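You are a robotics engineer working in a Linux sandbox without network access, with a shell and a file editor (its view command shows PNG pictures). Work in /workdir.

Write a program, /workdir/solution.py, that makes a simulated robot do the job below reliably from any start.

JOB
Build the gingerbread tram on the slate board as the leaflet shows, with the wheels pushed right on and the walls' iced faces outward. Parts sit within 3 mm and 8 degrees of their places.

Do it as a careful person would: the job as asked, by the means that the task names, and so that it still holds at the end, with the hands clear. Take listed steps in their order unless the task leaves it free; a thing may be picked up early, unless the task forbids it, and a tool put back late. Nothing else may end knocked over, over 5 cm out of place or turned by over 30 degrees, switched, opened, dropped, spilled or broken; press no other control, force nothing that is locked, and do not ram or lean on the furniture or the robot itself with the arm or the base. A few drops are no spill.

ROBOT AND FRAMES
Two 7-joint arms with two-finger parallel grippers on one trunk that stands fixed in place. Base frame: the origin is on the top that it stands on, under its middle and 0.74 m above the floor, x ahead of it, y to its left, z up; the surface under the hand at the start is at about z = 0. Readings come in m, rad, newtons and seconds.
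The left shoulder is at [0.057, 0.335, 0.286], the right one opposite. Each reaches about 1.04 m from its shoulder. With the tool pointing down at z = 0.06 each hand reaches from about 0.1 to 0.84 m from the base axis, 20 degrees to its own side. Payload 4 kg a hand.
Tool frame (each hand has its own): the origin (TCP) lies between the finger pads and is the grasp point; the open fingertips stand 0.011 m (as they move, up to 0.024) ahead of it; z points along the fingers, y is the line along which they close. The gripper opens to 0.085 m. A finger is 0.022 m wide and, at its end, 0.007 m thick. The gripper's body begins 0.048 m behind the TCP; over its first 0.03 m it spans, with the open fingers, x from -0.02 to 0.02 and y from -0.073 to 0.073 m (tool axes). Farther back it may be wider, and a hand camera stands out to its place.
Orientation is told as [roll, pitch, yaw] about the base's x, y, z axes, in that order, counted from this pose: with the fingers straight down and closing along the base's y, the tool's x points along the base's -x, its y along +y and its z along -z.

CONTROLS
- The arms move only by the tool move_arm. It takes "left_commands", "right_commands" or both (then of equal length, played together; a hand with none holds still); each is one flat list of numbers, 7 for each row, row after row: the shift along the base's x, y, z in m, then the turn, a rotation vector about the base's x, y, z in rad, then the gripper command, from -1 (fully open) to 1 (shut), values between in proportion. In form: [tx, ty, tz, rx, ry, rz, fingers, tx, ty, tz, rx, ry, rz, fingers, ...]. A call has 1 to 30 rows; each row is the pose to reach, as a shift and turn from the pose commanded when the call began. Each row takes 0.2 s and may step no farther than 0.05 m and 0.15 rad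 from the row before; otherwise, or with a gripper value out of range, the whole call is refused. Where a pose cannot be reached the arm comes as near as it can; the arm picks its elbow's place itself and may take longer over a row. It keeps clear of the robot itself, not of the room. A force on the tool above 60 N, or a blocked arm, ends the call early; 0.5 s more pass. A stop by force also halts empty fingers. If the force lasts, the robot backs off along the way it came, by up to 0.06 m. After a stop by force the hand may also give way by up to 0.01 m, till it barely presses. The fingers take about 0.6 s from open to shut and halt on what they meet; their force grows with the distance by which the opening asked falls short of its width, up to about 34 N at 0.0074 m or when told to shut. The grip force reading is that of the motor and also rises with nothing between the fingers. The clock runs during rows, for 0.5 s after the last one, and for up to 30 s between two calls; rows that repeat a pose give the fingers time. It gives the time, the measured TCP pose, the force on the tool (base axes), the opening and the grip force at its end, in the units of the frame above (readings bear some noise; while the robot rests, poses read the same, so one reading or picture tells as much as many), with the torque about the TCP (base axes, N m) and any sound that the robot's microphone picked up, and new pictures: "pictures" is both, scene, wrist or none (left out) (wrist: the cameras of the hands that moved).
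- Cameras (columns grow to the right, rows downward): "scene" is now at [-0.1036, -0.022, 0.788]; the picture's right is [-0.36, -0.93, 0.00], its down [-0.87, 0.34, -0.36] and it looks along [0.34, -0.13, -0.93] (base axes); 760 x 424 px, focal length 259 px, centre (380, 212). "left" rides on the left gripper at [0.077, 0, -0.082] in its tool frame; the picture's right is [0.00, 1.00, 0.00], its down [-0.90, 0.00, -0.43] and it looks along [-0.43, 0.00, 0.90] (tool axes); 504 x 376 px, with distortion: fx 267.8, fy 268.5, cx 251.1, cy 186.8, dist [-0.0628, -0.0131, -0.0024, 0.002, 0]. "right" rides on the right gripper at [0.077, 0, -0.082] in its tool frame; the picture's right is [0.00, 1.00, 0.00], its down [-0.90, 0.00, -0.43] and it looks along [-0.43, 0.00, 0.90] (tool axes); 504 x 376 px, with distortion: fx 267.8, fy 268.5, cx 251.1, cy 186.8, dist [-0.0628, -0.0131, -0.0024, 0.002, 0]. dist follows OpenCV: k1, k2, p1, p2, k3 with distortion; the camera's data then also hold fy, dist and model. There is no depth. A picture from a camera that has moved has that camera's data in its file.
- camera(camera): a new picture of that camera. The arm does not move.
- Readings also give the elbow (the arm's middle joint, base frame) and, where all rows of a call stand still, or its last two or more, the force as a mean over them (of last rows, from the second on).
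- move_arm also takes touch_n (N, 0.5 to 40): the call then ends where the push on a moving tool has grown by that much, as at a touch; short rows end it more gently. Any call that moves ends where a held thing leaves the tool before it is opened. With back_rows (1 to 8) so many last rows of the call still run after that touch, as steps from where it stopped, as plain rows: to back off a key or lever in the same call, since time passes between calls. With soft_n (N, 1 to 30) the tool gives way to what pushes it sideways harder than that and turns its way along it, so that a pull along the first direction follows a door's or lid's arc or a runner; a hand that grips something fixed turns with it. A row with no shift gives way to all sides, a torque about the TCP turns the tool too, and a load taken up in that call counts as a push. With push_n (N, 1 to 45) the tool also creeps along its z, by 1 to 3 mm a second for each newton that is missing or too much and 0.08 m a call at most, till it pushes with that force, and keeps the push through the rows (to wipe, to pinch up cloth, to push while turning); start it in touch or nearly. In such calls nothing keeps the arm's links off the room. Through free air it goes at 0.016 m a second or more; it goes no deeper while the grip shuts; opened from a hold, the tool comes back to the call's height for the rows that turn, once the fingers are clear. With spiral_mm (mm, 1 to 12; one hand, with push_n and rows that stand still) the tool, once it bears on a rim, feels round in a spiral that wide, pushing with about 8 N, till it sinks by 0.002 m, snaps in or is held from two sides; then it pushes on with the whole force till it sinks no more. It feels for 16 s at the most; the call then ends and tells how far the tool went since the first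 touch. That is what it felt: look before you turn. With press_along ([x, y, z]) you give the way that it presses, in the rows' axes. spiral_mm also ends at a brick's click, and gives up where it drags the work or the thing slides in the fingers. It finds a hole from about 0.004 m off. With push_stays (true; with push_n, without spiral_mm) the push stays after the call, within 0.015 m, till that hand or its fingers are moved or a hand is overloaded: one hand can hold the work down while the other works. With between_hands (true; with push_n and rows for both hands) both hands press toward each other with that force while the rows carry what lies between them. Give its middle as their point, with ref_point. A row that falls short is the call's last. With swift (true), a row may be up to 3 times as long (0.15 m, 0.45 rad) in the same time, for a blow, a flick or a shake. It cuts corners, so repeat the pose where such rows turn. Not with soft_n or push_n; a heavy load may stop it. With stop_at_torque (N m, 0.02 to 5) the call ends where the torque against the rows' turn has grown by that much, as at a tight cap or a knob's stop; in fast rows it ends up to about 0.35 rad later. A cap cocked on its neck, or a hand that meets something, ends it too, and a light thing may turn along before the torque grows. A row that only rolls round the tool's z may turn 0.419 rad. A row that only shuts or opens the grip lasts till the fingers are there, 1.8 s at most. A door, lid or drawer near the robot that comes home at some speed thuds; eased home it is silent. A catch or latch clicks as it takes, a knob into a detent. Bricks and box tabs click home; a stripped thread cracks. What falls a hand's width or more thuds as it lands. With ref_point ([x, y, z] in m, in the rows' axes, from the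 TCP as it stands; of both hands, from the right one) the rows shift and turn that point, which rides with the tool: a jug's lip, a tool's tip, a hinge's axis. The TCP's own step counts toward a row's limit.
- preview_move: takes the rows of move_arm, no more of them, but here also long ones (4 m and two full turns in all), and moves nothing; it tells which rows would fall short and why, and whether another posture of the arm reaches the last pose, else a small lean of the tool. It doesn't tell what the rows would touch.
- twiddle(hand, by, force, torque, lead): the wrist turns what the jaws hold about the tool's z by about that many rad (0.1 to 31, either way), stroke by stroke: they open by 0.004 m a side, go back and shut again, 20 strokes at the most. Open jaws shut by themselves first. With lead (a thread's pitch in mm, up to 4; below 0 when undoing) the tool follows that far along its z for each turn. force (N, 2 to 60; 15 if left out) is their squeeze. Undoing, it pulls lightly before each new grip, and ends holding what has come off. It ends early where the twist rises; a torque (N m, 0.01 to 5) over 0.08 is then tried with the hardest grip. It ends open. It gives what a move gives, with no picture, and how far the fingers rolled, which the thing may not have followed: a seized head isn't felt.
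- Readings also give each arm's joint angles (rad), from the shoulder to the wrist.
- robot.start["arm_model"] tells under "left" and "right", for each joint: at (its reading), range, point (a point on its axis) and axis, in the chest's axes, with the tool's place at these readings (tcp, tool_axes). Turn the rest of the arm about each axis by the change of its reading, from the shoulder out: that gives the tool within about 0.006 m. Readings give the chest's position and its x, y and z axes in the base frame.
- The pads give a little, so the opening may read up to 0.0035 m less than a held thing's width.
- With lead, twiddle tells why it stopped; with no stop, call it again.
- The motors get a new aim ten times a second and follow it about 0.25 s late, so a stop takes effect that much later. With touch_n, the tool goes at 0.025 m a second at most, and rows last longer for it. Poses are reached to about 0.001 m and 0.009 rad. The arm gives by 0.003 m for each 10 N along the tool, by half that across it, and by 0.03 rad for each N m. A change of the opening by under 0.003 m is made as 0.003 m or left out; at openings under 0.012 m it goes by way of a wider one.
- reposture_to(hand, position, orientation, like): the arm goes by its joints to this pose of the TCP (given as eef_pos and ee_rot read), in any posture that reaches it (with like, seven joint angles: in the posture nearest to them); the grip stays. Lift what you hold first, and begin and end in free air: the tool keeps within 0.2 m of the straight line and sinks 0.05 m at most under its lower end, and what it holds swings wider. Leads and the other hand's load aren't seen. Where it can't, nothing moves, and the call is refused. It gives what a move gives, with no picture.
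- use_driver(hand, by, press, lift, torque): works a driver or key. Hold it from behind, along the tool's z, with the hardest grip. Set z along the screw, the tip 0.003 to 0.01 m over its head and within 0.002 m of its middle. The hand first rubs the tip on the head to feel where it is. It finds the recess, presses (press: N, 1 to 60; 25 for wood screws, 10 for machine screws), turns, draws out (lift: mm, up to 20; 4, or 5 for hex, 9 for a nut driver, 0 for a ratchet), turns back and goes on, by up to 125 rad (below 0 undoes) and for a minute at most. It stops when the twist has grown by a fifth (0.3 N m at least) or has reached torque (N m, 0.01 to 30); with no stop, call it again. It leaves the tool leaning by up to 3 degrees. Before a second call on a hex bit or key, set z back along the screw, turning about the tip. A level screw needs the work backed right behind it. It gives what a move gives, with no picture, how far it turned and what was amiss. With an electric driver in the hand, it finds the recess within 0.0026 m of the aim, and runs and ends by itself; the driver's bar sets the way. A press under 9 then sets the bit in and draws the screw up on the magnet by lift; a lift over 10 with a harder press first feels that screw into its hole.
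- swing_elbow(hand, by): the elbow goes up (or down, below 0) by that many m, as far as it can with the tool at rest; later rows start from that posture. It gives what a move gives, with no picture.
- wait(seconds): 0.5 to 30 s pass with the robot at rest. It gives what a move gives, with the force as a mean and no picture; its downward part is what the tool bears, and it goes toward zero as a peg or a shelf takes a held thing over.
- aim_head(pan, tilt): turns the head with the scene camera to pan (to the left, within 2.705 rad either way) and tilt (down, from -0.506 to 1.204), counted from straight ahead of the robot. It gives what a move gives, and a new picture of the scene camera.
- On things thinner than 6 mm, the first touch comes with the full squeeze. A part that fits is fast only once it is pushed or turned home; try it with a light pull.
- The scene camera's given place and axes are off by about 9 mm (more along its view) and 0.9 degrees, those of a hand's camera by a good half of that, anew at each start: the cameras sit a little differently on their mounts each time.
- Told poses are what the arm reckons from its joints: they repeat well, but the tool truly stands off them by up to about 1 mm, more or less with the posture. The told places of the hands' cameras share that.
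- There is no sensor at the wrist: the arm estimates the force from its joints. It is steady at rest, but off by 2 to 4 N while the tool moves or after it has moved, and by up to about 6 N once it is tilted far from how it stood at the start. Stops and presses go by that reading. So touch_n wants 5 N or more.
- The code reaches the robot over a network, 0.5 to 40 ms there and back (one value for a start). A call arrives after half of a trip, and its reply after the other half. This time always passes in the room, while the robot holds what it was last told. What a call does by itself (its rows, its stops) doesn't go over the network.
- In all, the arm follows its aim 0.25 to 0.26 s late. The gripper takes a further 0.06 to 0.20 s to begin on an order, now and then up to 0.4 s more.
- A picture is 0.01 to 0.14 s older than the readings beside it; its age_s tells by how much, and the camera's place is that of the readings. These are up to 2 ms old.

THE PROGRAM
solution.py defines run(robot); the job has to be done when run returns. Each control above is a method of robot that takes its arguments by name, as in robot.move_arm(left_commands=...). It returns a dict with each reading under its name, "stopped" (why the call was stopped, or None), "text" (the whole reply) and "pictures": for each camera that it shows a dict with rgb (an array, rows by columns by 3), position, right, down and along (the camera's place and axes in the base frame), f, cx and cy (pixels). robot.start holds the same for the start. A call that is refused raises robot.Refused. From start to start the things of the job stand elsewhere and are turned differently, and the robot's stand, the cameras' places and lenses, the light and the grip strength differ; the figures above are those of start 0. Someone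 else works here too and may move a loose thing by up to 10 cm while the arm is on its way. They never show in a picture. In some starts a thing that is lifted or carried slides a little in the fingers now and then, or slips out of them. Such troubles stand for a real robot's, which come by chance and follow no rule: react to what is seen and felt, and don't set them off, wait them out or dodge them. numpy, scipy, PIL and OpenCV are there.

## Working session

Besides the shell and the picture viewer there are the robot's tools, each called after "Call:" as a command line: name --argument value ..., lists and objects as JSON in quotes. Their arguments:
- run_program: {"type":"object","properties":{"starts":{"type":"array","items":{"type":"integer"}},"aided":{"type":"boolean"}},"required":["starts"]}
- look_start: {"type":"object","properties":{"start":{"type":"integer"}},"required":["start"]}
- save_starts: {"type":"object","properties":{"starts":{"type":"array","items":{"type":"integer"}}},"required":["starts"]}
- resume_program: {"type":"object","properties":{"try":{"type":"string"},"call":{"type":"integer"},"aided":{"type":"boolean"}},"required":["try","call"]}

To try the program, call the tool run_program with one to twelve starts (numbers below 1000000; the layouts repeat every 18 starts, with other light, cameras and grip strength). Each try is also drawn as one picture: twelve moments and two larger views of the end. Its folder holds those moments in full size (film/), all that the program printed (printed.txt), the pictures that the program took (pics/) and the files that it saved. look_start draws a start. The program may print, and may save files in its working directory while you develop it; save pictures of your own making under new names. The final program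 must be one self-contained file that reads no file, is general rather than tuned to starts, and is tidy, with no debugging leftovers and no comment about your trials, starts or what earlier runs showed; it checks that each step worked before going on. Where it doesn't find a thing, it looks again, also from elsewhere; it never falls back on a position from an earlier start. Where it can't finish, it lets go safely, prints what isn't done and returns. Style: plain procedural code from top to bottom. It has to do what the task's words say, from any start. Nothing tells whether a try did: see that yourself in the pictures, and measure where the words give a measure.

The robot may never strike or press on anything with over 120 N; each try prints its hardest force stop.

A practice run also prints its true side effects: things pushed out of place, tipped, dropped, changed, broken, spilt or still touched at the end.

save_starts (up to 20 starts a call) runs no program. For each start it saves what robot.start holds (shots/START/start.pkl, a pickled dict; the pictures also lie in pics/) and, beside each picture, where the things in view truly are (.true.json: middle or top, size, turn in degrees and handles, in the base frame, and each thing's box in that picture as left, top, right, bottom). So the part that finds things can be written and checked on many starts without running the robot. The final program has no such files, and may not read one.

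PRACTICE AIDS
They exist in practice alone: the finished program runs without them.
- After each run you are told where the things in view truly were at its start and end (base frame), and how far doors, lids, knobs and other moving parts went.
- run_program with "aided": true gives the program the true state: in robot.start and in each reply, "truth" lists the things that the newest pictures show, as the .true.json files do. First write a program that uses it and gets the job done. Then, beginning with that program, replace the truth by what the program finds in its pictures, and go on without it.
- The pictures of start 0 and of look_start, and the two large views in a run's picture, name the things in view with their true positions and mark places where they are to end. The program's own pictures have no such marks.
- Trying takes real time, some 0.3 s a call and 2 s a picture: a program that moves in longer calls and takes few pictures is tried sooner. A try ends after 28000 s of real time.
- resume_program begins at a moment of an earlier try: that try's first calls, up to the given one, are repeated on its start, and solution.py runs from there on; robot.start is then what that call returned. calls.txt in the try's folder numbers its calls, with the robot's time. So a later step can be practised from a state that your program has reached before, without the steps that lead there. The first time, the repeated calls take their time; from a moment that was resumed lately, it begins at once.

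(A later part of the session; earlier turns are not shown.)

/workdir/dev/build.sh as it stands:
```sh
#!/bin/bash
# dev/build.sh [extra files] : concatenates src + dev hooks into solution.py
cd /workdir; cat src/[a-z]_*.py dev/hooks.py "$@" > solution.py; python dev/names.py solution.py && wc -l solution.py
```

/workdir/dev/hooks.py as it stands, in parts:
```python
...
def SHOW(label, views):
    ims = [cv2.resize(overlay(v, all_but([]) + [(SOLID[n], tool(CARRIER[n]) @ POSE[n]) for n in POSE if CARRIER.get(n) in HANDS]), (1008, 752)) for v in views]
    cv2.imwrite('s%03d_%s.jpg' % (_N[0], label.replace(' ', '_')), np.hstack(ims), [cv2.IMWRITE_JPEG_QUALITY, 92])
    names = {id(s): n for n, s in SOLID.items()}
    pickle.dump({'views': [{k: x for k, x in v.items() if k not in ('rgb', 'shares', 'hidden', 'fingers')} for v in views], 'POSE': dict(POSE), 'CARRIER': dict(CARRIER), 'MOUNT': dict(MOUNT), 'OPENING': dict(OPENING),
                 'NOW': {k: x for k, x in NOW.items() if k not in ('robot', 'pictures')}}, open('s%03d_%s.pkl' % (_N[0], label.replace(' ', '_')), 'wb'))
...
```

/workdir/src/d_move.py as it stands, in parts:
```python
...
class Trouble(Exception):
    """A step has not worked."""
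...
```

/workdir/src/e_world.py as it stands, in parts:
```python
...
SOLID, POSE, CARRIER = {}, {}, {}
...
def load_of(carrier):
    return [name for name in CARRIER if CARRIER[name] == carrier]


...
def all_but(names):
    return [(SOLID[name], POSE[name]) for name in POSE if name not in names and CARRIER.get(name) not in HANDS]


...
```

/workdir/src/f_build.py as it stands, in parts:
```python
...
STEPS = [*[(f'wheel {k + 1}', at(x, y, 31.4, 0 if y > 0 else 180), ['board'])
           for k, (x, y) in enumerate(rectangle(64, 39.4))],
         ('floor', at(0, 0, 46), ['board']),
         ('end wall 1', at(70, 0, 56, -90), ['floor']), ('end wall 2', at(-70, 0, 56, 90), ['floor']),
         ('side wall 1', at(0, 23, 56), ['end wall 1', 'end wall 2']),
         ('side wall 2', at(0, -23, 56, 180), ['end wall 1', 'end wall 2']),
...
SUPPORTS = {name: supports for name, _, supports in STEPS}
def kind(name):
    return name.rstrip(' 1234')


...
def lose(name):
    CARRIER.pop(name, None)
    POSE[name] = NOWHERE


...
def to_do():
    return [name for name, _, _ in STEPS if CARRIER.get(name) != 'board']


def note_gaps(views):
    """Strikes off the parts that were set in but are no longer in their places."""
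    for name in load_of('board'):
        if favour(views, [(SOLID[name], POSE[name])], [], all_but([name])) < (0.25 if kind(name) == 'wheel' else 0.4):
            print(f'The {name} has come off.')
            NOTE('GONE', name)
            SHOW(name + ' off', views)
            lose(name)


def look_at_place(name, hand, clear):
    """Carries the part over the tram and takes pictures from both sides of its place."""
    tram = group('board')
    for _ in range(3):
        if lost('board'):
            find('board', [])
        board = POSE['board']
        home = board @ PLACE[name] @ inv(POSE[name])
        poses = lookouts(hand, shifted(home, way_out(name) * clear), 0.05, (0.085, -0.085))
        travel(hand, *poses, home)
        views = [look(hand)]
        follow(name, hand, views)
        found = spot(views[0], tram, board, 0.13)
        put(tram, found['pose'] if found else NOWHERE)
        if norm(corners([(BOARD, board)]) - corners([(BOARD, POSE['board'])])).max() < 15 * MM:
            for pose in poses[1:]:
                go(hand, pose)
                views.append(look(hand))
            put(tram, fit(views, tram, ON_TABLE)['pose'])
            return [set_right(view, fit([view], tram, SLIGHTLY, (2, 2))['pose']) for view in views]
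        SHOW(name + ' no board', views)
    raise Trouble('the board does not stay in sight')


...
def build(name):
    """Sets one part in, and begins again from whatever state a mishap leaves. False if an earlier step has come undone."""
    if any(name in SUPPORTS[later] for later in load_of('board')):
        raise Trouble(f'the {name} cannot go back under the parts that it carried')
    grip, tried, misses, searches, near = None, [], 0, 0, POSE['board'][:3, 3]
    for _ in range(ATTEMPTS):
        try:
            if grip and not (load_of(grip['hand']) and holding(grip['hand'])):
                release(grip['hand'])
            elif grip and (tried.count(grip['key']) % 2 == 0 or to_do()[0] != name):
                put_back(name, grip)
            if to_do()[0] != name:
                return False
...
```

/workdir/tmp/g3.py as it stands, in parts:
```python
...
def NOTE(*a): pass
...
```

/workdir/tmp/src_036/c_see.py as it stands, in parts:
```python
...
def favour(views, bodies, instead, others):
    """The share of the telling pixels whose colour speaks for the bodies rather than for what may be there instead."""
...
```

```bash
cd /workdir && cat src/e_world.py; cat dev/hooks.py dev/guard.py dev/rep.sh tmp/i1.py
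```

```text
# ---------------------------------------------------------------- where things are

NOWHERE = frame(9.0)
HALF_TURN = at(yaw=180)
TABLE_SPOTS = [(x, s * y) for x, y in ((0.42, 0.2), (0.15, 0.15), (0.28, 0.48)) for s in BOTH]
SOLID, POSE, CARRIER = {}, {}, {}
for stand, (stand_solid, contents) in STANDING.items():
    SOLID.update({stand: stand_solid, **{name: solid for name, (solid, _) in contents.items()}})
    POSE.update({stand: NOWHERE, **{name: NOWHERE @ own for name, (_, own) in contents.items()}})
    CARRIER.update({name: stand for name in contents})

# How far a fit may stray from its guess: three shifts, then three turns.
ROUGHLY = [15 * MM, 15 * MM, 3 * MM, 0.008, 0.008, 0.15]
ON_TABLE = [3 * MM, 3 * MM, 1.5 * MM, 0.004, 0.004, 0.03]
SLIGHTLY = [0.6 * MM] * 3 + [0.003, 0.003, 0.004]
SHOVED = [4 * MM, 4 * MM, 0.4 * MM, 0.002, 0.002, 0.03]
SEATED = [1 * MM, 1 * MM, 0.5 * MM, 0.02, 0.02, 0.02]
TUMBLED = [10 * MM] * 3 + [0.2] * 3


def lost(name):
    return POSE[name][0, 3] > NOWHERE[0, 3] / 2


def load_of(carrier):
    return [name for name in CARRIER if CARRIER[name] == carrier]


def group(name):
    """The thing that stands on the table with this one in it, followed by all that it carries."""
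    root = CARRIER.get(name, name)
    return [root] + load_of(root)


def as_rigid(names):
    return [(SOLID[name], inv(POSE[names[0]]) @ POSE[name]) for name in names]


def all_but(names):
    return [(SOLID[name], POSE[name]) for name in POSE if name not in names and CARRIER.get(name) not in HANDS]


def put(names, pose):
    """Notes that the first of these things is at this pose, and the others with it."""
    change = pose @ inv(POSE[names[0]])
    POSE.update({name: change @ POSE[name] for name in names})


def least_gap(centres, radii, bodies):
    """The least gap between a heap of balls and the bodies, the robot or the table; below 0 where they overlap."""
    gaps = list(centres[:, 2] - radii)
    for solid, pose in [*bodies, (ROBOT_POSTS, np.eye(4))]:
        own = place(inv(pose), centres)
        near = norm(own - own.clip(solid['low'], solid['high'])) < radii + 0.01
        for p, (centre, radius) in itertools.product(solid['prisms'], zip(own[near], radii[near])):
            u, v, w = centre[p['axes']]
            beside = -cv2.pointPolygonTest(p['start'].astype(np.float32), (u, v), True)
            beyond = max(p['low'][2] - w, w - p['high'][2])
            gaps.append((np.hypot(beside, beyond) if min(beside, beyond) > 0 else max(beside, beyond)) - radius)
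    return min(gaps)


def clearance(pose, opening, bodies, load=()):
    """The least gap around the hand and its load."""
    gap, tip = opening / 2 / MM, fingertip_lead(opening) / MM
    balls = [(x, s * (gap + r), tip - back, r) for s in BOTH for back, r in ((4, 4), (12, 6), (22, 7), (32, 7))
             for x in (r - 11, 0, 11 - r)]
    balls += [(x, s * (gap + y), tip - 0.5, 0.5) for s in BOTH for x in (-10.5, 10.5) for y in (0.5, 6.5)]
    balls += [(0, s * y, z, r) for s in BOTH for y, z, r in ((gap + 16, tip - 48, 16), (52, -66, 22), (18, -68, 20))]
    balls += [(0, 0, -115, 48), (0, 0, -175, 48), (80, 0, -88, 25), (55, 0, -100, 22)]
    balls = np.array(balls + [(*corner / MM, 5) for name in load for corner in corners([(SOLID[name], POSE[name])])]) * MM
    return least_gap(place(pose, balls[:, :3]), balls[:, 3], bodies)


def awkwardness(hand, pose):
    """How hard it is for the hand to come down to this pose (over 1: no use)."""
    return max(posture(hand, p)[1] for p in (pose, raised(pose, TRAVEL_HEIGHT)))


def free_pose(hand, pose):
    """Whether the hand can take this pose, with room around it and its load."""
    return clearance(pose, FULLY_OPEN, all_but([]), load_of(hand)) > 0.003 and awkwardness(hand, pose) < 1


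def lookouts(hand, pose, distance, asides):
    """Those of the poses behind and beside this one that the hand can take."""
    poses = [behind(pose, distance, aside) for aside in asides]
    return [p for p in poses if free_pose(hand, p)] or [behind(pose, distance)]


def look(hand):
    """A picture from the hand's camera, in which the fingers and what they hold are known to be in the way."""
    call('camera', camera=hand)
    view = make_view(NOW['pictures'][hand], MOUNT[hand])
    view['hand'], view['tool'] = hand, tool(hand)
    view['hidden'] = [(SOLID[name], tool(h) @ POSE[name]) for h in HANDS for name in load_of(h)]
    view['hidden'] += [(gripper(NOW[h + '_grip_width']), tool(h)) for h in HANDS] + [(WRIST, tool(other(hand)))]
    return view


def looking_at(point, yaw, height, lean):
    """The upright tool pose whose camera is at this height and sees the point at this angle from straight down."""
    return frame(*point[:2], 0, yaw) @ frame(0.077 - height * np.tan(lean), 0, height - 0.082) @ DOWN


def look_down_at(point, height=0.38):
    """A picture of a point on the table from above, with the hand that gets there most easily."""
    options = []
    for hand, turn in itertools.product(HANDS, np.radians(range(0, 360, 45))):
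        yaw = wrap(yaw_of(POSE['board']) + turn)
        goal = looking_at(point, yaw, height, 0.3)
        cost = awkwardness(hand, goal) + 0.1 * abs(yaw) + 0.5 * abs(np.sin(turn)) - SIDE[hand] * point[1] + len(load_of(hand))
        options.append((cost + 9 * (clearance(goal, FULLY_OPEN, all_but([]), load_of(hand)) < 0.01), hand, goal))
    for _, hand, goal in sorted(options, key=lambda option: option[0])[:3]:
        try:
            travel(hand, goal)
        except Refusal:
            continue
        if not load_of(hand):
            set_fingers(hand, FULLY_OPEN)
        return look(hand)
    raise Trouble('no hand gets there')


def fit(views, names, spread, reaches=(4, 2, 2), guess=None):
    """Fits the pose of these things as one. The spread counts along level axes."""
    guess = POSE[names[0]] if guess is None else guess
    level = frame(*guess[:3, 3], yaw_of(guess))
    found = refine(views, moved(as_rigid(names), inv(level) @ guess), level, spread, all_but(names), reaches)
    return dict(found, pose=found['pose'] @ inv(level) @ guess)


def merit(found):
    return found['count'] * found['share']


def shows(views, names, pose):
    """Whether the colours in the pictures bear out that these things are at this pose."""
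    share = favour(views, moved(as_rigid(names), pose), [], all_but(names))
    NOTE('  shows', names[0], share)
    return share > 0.6


def convincing(views, names, found):
    """Whether nearly all of the fit's edges are there, or most of them and the colours too, and it isn't a known twin."""
    if any(solid is SOLID[names[0]] and norm((pose - found['pose'])[:3, 3]) < 8 * MM for solid, pose in all_but(names)):
        return False
    if found['share'] > 0.85 and found['count'] >= 60:
        return True
    return found['share'] > 0.5 and found['count'] >= 10 and shows(views, names, found['pose'])


def spot(view, names, last, radius):
    """Finds things that were at the last pose, and may have been shifted and turned since. Gives their fit, or None."""
    best = fit([view], names, ROUGHLY, (8, 4, 2, 2), last)
    if best['share'] < 0.7 or best['count'] < 15:
        attitude = frame(*-last[:2, 3]) @ last
        rest = dict(view, hidden=view['hidden'] + all_but(names))
        for _, pose in search(rest, moved(as_rigid(names), attitude), last[:2, 3], radius, np.radians(range(-90, 90, 10)))[:4]:
            best = max(best, fit([view], names, ROUGHLY, (10, 6, 3, 2), pose @ attitude), key=merit)
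    NOTE('  spot', names[0], as_six(inv(last) @ best['pose']) / MM, best['share'], best['count'])
    return best if convincing([view], names, best) else None


def set_right(view, board_as_seen):
    """The view with its camera moved so that it shows the board where the board is known to be."""
    change = POSE['board'] @ inv(board_as_seen)
    return dict(view, camera=change @ view['camera'], hidden=moved(view['hidden'], change))


def look_from_head():
    """A picture of the whole table, set right by the board once that is known."""
    for hand in HANDS:
        park(hand)
    call('aim_head', pan=0.0, tilt=1.08)
    view = make_view(NOW['pictures']['scene'], np.eye(4))
    found = None if lost('board') else spot(view, group('board'), POSE['board'], 0.04)
    return set_right(view, found['pose']) if found else view


def new_views(points, seen):
    """A new picture of each of these points that a hand can get to."""
    for point in points:
        try:
            seen.append(look_down_at(point))
        except Trouble as trouble:
            print(f'No picture from there: {trouble}')
            continue
        yield seen[-1]


def close_views(points, seen):
    """The two nearest pictures by the hands that show these points; then a new one."""
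    clear = [view for view in seen if 'tool' in view and within(view, project(view, points)).all()
             and np.isinf(cast(view['hidden'], view['camera'][:3, 3], points - view['camera'][:3, 3])[0]).all()]
    yield from sorted(clear, key=lambda view: norm(view['camera'][:3, 3] - points.mean(0)))[:2]
    yield from new_views([points.mean(0)], seen)


def overviews(seen):
    """Pictures of the table to search in: the head's, then the hands'. The head's is kept first among the seen ones."""
    if not seen:
        seen.append(look_from_head())
    yield seen[0]
    yield from new_views(TABLE_SPOTS, seen)


def find(name, seen):
    """Searches the whole table for a thing that stands on it, and makes sure of it with a hand's camera."""
    names = group(name)
    put(names, NOWHERE)
    two_faced = 'wall' in name or name == 'board' and len(names) > 1
    yaws = np.radians(range(-30, 31, 6) if name == 'leaflet' else range(0, 360 if two_faced else 180, 12))
    for overview in overviews(seen):
        for score, guess in search_table(dict(overview, hidden=overview['hidden'] + all_but(names)), as_rigid(names), yaws):
            NOTE('guess', name, float(score), guess[:2, 3] / MM)
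            for view in [overview] if name == 'leaflet' else close_views(corners(moved(as_rigid(names), guess)), seen):
                fits = [spot(view, names, guess @ turn, 0.05) for turn in (np.eye(4), HALF_TURN)[:1 + two_faced]]
                best = max(filter(None, fits), key=merit, default=None)
                if best and best['share'] > 0.65:
                    put(names, best['pose'])
                    return
    raise Unseen(f'the {name} is nowhere to be seen')


def look_around(point, height):
    """Pictures of a point from above and from the corners around it, compared with all that is known to be there."""
    views = [look_down_at(point, height)]
    hand = views[0]['hand']
    middle = AIM[hand]
    for ahead, aside in ((0.2, 0.4), (-0.3, 0.4), (-0.3, -0.4), (0.2, -0.4)):
        corner = middle @ frame(ahead * height, aside * height)
        if all(free_pose(hand, shifted(corner, k * (AIM[hand] - corner)[:3, 3])) for k in (0, 0.33, 0.67)):
            if move(hand, corner):
                raise Trouble(NOW['stopped'])
            views.append(look(hand))
    SHOW('around', views)
    return [with_gains(view, all_but([])) for view in views]


def fit_fallen(views, name, point):
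    """Fits the part, in whatever attitude, around this point. Gives the fit that accounts best for the pictures, or None."""
    def judged(guess):
        found = fit(views, [name], TUMBLED, (5, 3, 2, 2), guess)
        return dict(found, gain=gain(views, surface, found['pose'][None, :3, :3], found['pose'][None, :3, 3])[0] * found['share'] ** 0.5)

    solid, surface = SOLID[name], skin(SOLID[name])
    middle = frame(*(solid['low'] + solid['high']) / 2)
    fits = [judged(guess) for guess in tumble(views, solid, point)[:10]]
    best = max(fits, key=lambda found: found['gain'])
    fits += [judged(best['pose'] @ middle @ at(yaw=yaw, roll=roll) @ inv(middle)) for yaw in (0, 180) for roll in (0, 180)]
    best = max(fits, key=lambda found: found['gain'])
    NOTE('fallen', name, (round(best['share'], 2), best['count']), place(best['pose'] @ middle, [0, 0, 0]) / MM, 'up', best['pose'][2, :3], [(round(f['share'], 2), int(f['gain'] * 1e4)) for f in fits])
    return best if best['count'] >= 30 and convincing(views, [name], best) else None


def find_fallen(name, near):
    """Searches for a part that may lie anywhere and anyhow, beginning near this point."""
    for centre in [near, *TABLE_SPOTS]:
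        try:
            for point in strays(look_around(centre, 0.38), SOLID[name], centre, 0.25):
                views = look_around(point, point[2] + 0.25)
                SHOW(name + ' close', views)
                for closer in strays(views, SOLID[name], point, 0.12)[:1]:
                    found = fit_fallen(views, name, closer)
                    if found:
                        POSE[name] = found['pose']
                        SHOW(name + ' fallen', views)
                        return
        except Trouble as trouble:
            print(f'No picture from there: {trouble}')
    raise Unseen(f'the {name} is nowhere to be seen')


def calibrate(hand):
    """Learns how the hand's camera sits on its mount from pictures of the board, taken from several sides."""
    views, edges = [], []
    for yaw, height, lean, aside in ((-1.5, 0.36, 0.25, 0), (-0.1, 0.26, 0.4, 0.1), (1.3, 0.26, 0.25, 0), (-2.9, 0.26, 0.4, -0.1)):
        centred = looking_at(POSE['board'][:3, 3], SIDE[hand] * yaw, height, lean)
        travel(hand, lookouts(hand, centred, 0, (SIDE[hand] * aside, -SIDE[hand] * aside))[0])
        view = look(hand)
        found = spot(view, ['board'], POSE['board'], 0.12)
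        if found is None:
            raise Trouble('the board is not where it was seen')
        found = fit([view], ['board'], [5 * MM] * 3 + [0.03] * 3, guess=found['pose'])
        views.append(view)
        edges.append(match_edges(view, BOARD, found['pose'], view['hidden'], 2))
        POSE['board'] = frame(*found['pose'][:2, 3], 0, yaw_of(found['pose']))

    def errors(x):
        return np.concatenate([misfit(view, found, POSE['board'] @ nudge(x[6:]), view['told'] @ nudge(x[:6]))
                               for view, found in zip(views, edges)])

    x, spread = np.zeros(12), np.array([6 * MM] * 3 + [0.012] * 3 + [20 * MM, 20 * MM, 0.02 * MM, 0.001, 0.001, 0.1])
    for tolerance in (20, 1.5):
        x, _ = solve(errors, np.concatenate([found['weight'] for found in edges]), x, spread, tolerance)
    NOTE('calibrate', hand, x / MM, np.median(np.abs(errors(x))), len(errors(x)))
    if np.mean(np.abs(errors(x)) < 1.5) < 0.85:
        raise Trouble('the pictures of the board disagree')
    MOUNT[hand] = nudge(x[:6])
    POSE['board'] = POSE['board'] @ nudge(x[6:])
    return [dict(view, camera=view['told'] @ MOUNT[hand]) for view in views]


def survey():
    """Sets both hands' cameras right and finds the things on the table."""
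    seen, waiting = [], list(HANDS)
    for _ in range(6):
        try:
            if lost('board'):
                find('board', [])
            while waiting:
                seen += calibrate(waiting[0])
                waiting.pop(0)
            seen.insert(0, look_from_head())
            break
        except Trouble as trouble:
            print(f'Looking again: {trouble}')
            POSE['board'] = NOWHERE
    else:
        raise Trouble('the cameras could not be set right')
    for name in list(STANDING)[1:]:
        try:
            find(name, seen)
        except Trouble as trouble:
            print(f'Left for later: {trouble}')
    SHOW('survey', seen)


# ---- dev hooks
import time, pickle
np.set_printoptions(precision=2, suppress=True, linewidth=200)
_T0 = time.time(); _N = [0]
def NOTE(*a):
    print('[%d %.0f/%.0f]' % (_N[0], NOW.get('clock', 0), time.time() - _T0), *[('%.3f' % x if isinstance(x, float) else x) for x in a], flush=True, file=open('log.txt', 'a'))
_call = call
def call(control, **k):
    _N[0] += 1
    return _call(control, **k)
_mv = make_view
def make_view(picture, mount):
    v = _mv(picture, mount); v['raw'] = picture['rgb']; v['n'] = _N[0]
    h = min(HANDS, key=lambda h: norm(tool(h)[:3, 3] - v['told'][:3, 3])); v['hand'] = h; v['width'] = NOW[h + '_grip_width']; v['tools'] = {k: (tool(k), NOW[k + '_grip_width']) for k in HANDS}
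    return v
def overlay(v, bodies, sc=2):
    im = cv2.resize(v['raw'][:, :, ::-1].copy(), None, fx=sc, fy=sc, interpolation=cv2.INTER_CUBIC)
    eye = v['camera'][:3, 3]
    for solid, pose in bodies:
        pts = place(pose, solid['edges'][::2, 0]); px = project(v, pts); ok = within(v, px)
        if not ok.any(): continue
        pts, px = pts[ok], px[ok]
        d = cast([*bodies, *[b for b in v['hidden'] if b[0]['prisms'][0]['paint'] == PAINTS.index('finger')]], eye, pts - eye)[0]
        for x, y in ((px + 0.5) * sc - 0.5)[(1 - d) * norm(pts - eye) < 0.0006]: im[int(round(y)):int(round(y)) + 1 + (sc > 3), int(round(x)):int(round(x)) + 1 + (sc > 3)] = (255, 255, 0)
    return im[::-1, ::-1]
def SHOW(label, views):
    ims = [cv2.resize(overlay(v, all_but([]) + [(SOLID[n], tool(CARRIER[n]) @ POSE[n]) for n in POSE if CARRIER.get(n) in HANDS]), (1008, 752)) for v in views]
    cv2.imwrite('s%03d_%s.jpg' % (_N[0], label.replace(' ', '_')), np.hstack(ims), [cv2.IMWRITE_JPEG_QUALITY, 92])
    names = {id(s): n for n, s in SOLID.items()}
    pickle.dump({'views': [{k: x for k, x in v.items() if k not in ('rgb', 'shares', 'hidden', 'fingers')} for v in views], 'POSE': dict(POSE), 'CARRIER': dict(CARRIER), 'MOUNT': dict(MOUNT), 'OPENING': dict(OPENING),
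                 'NOW': {k: x for k, x in NOW.items() if k not in ('robot', 'pictures')}}, open('s%03d_%s.pkl' % (_N[0], label.replace(' ', '_')), 'wb'))
def restore(robot, f):
    d = pickle.load(open('/workdir/runs/' + f, 'rb'))
    NOW.update(d['NOW']); NOW.update(robot.start, robot=robot); POSE.update(d['POSE']); CARRIER.update(d['CARRIER']); MOUNT.update(d['MOUNT'])
    for h in HANDS: OPENING[h] = 0 if load_of(h) else NOW[h + '_grip_width']
    OPENING.update(d.get('OPENING', {})); AIM.update({h: tool(h) for h in HANDS})
    return d

# ---- dev guard: stop a try that takes too long
_callg = call
def call(control, **k):
    if _N[0] > MAXCALLS: raise SystemExit('dev guard: too many calls')
    return _callg(control, **k)
MAXCALLS = 1300
#!/bin/bash
# dev/rep.sh NNN : short report of a batch
for d in /workdir/runs/$1_start${2:-*}; do echo "== $(basename $d) $(tail -1 $d/printed.txt | cut -c1-100)"; grep -E "TROUBLE|DROP|fallen|second grip|drag|PRESS|is home|glance" $d/log.txt | sed -E 's/ +/ /g; s/ [0-9]+\/[0-9]+\]/]/; s/(\[\([^)]*\), \([^)]*\), \([^)]*\), \([^)]*\)), [^]]*\]/\1]/' | sed -E "s/ \[\(.*//" | cut -c1-170 | head -${3:-30}; done
exec(open('/workdir/dev/off.py').read())
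import collections,os
order=[n for n,_,_ in STEPS]
R=collections.defaultdict(list)
files=[f for r in sys.argv[1:] for f in sorted(glob.glob('/workdir/runs/%s/s*_check.pkl'%r))]
for f in files:
    vs=load(f[len('/workdir/runs/'):-4]); cur=os.path.basename(f)[:-10].split('_',1)[1].replace('_',' ')
    POSE[cur],CARRIER[cur]=POSE['board']@PLACE[cur],'board'
    t=time.time(); out=[]
    for n in load_of('board'):
        a=favour(vs,[(SOLID[n],POSE[n])],[],all_but([n])); e=fit(vs,[n],SEATED,(3,2))
        R[kind(n),1].append((a,e['share'],e['count'])); out.append('%s %.2f/%.2f/%d'%(n[0]+n[-1],a,e['share'],e['count']))
    k=order.index(cur)+1
    if k<len(order):
        n=order[k]; P=POSE['board']@PLACE[n]; a=favour(vs,[(SOLID[n],P)],[],all_but([n])); e=fit(vs,[n],SEATED,(3,2),P)
        R[kind(n),0].append((a,e['share'],e['count'])); out.append('ABSENT %.2f/%.2f/%d'%(a,e['share'],e['count']))
    if len(sys.argv)==2: print(os.path.basename(f)[:-10],'|'.join(out),'%.1f'%(time.time()-t))
for k in sorted(R):
    a=np.array(R[k]); print(k,len(a),'favour',np.percentile(a[:,0],[0,5,50,95,100]),'share',np.percentile(a[:,1],[0,5,50,95,100]))
```

```bash
cd /workdir && python - <<'E'
p='src/f_build.py'
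s=open(p).read()
old=s[s.index("def note_gaps(views):"):s.index("def look_at_place(")]
new='''def covered(name):
    """Whether a later part sits on or over this one, and so holds and hides it."""
    return any(name in SUPPORTS[part] or (kind(name), part) == ('wheel', 'floor') for part in load_of('board'))


def note_gaps(views):
    """Strikes off, from the top down, the parts that were set in but are no longer in their places."""
    for name, _, _ in STEPS[::-1]:
        if name in to_do() or covered(name):
            continue
        if favour(views, [(SOLID[name], POSE[name])], [], all_but([name])) < (0.25 if kind(name) == 'wheel' else 0.4):
            print(f'The {name} has come off.')
            NOTE('GONE', name)
            SHOW(name + ' off', views)
            lose(name)


'''
s=s.replace(old,new)
old='''    if any(name in SUPPORTS[later] for later in load_of('board')):
        raise Trouble(f'the {name} cannot go back under the parts that it carried')
'''
assert old in s
s=s.replace(old,'')
open(p,'w').write(s)
E
dev/build.sh dev/guard.py; python tmp/i1.py 045_start100 045_start101 045_start102 045_start103 045_start104 045_start105 2>&1 | tail -20
```

```text
unused: []
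1853 solution.py
('end wall', 0) 12 favour [0.01 0.02 0.05 0.13 0.17] share [0.03 0.04 0.12 0.27 0.35]
('end wall', 1) 88 favour [0.5  0.78 0.89 0.96 0.97] share [0.   0.79 0.94 1.   1.  ]
('floor', 0) 6 favour [0.   0.   0.01 0.01 0.02] share [0.12 0.12 0.15 0.22 0.23]
('floor', 1) 53 favour [0.58 0.8  0.93 0.97 0.98] share [0.5  0.65 0.84 0.95 0.97]
('pantograph', 0) 6 favour [0.  0.  0.  0.5 0.5] share [0.   0.   0.   0.05 0.07]
('pantograph', 1) 5 favour [0.82 0.83 0.84 0.87 0.87] share [0.84 0.85 0.9  0.94 0.94]
('roof', 0) 6 favour [0.02 0.02 0.03 0.04 0.04] share [0.15 0.15 0.19 0.21 0.22]
('roof', 1) 23 favour [0.86 0.89 0.96 0.97 0.97] share [0.88 0.91 0.98 1.   1.  ]
('side wall', 0) 12 favour [0.01 0.01 0.02 0.04 0.04] share [0.05 0.05 0.07 0.21 0.22]
('side wall', 1) 64 favour [0.5  0.65 0.85 0.96 0.97] share [0.73 0.8  0.96 1.   1.  ]
('sign', 0) 12 favour [0.  0.  0.  0.5 0.5] share [0.   0.   0.02 0.26 0.44]
('sign', 1) 28 favour [0.5  0.5  0.88 0.97 0.98] share [0.   0.   0.87 1.   1.  ]
('wheel', 0) 18 favour [0.   0.02 0.12 0.21 0.29] share [0.   0.   0.17 0.27 0.35]
('wheel', 1) 272 favour [0.18 0.38 0.58 0.81 1.  ] share [0.   0.   0.67 1.   1.  ]
```

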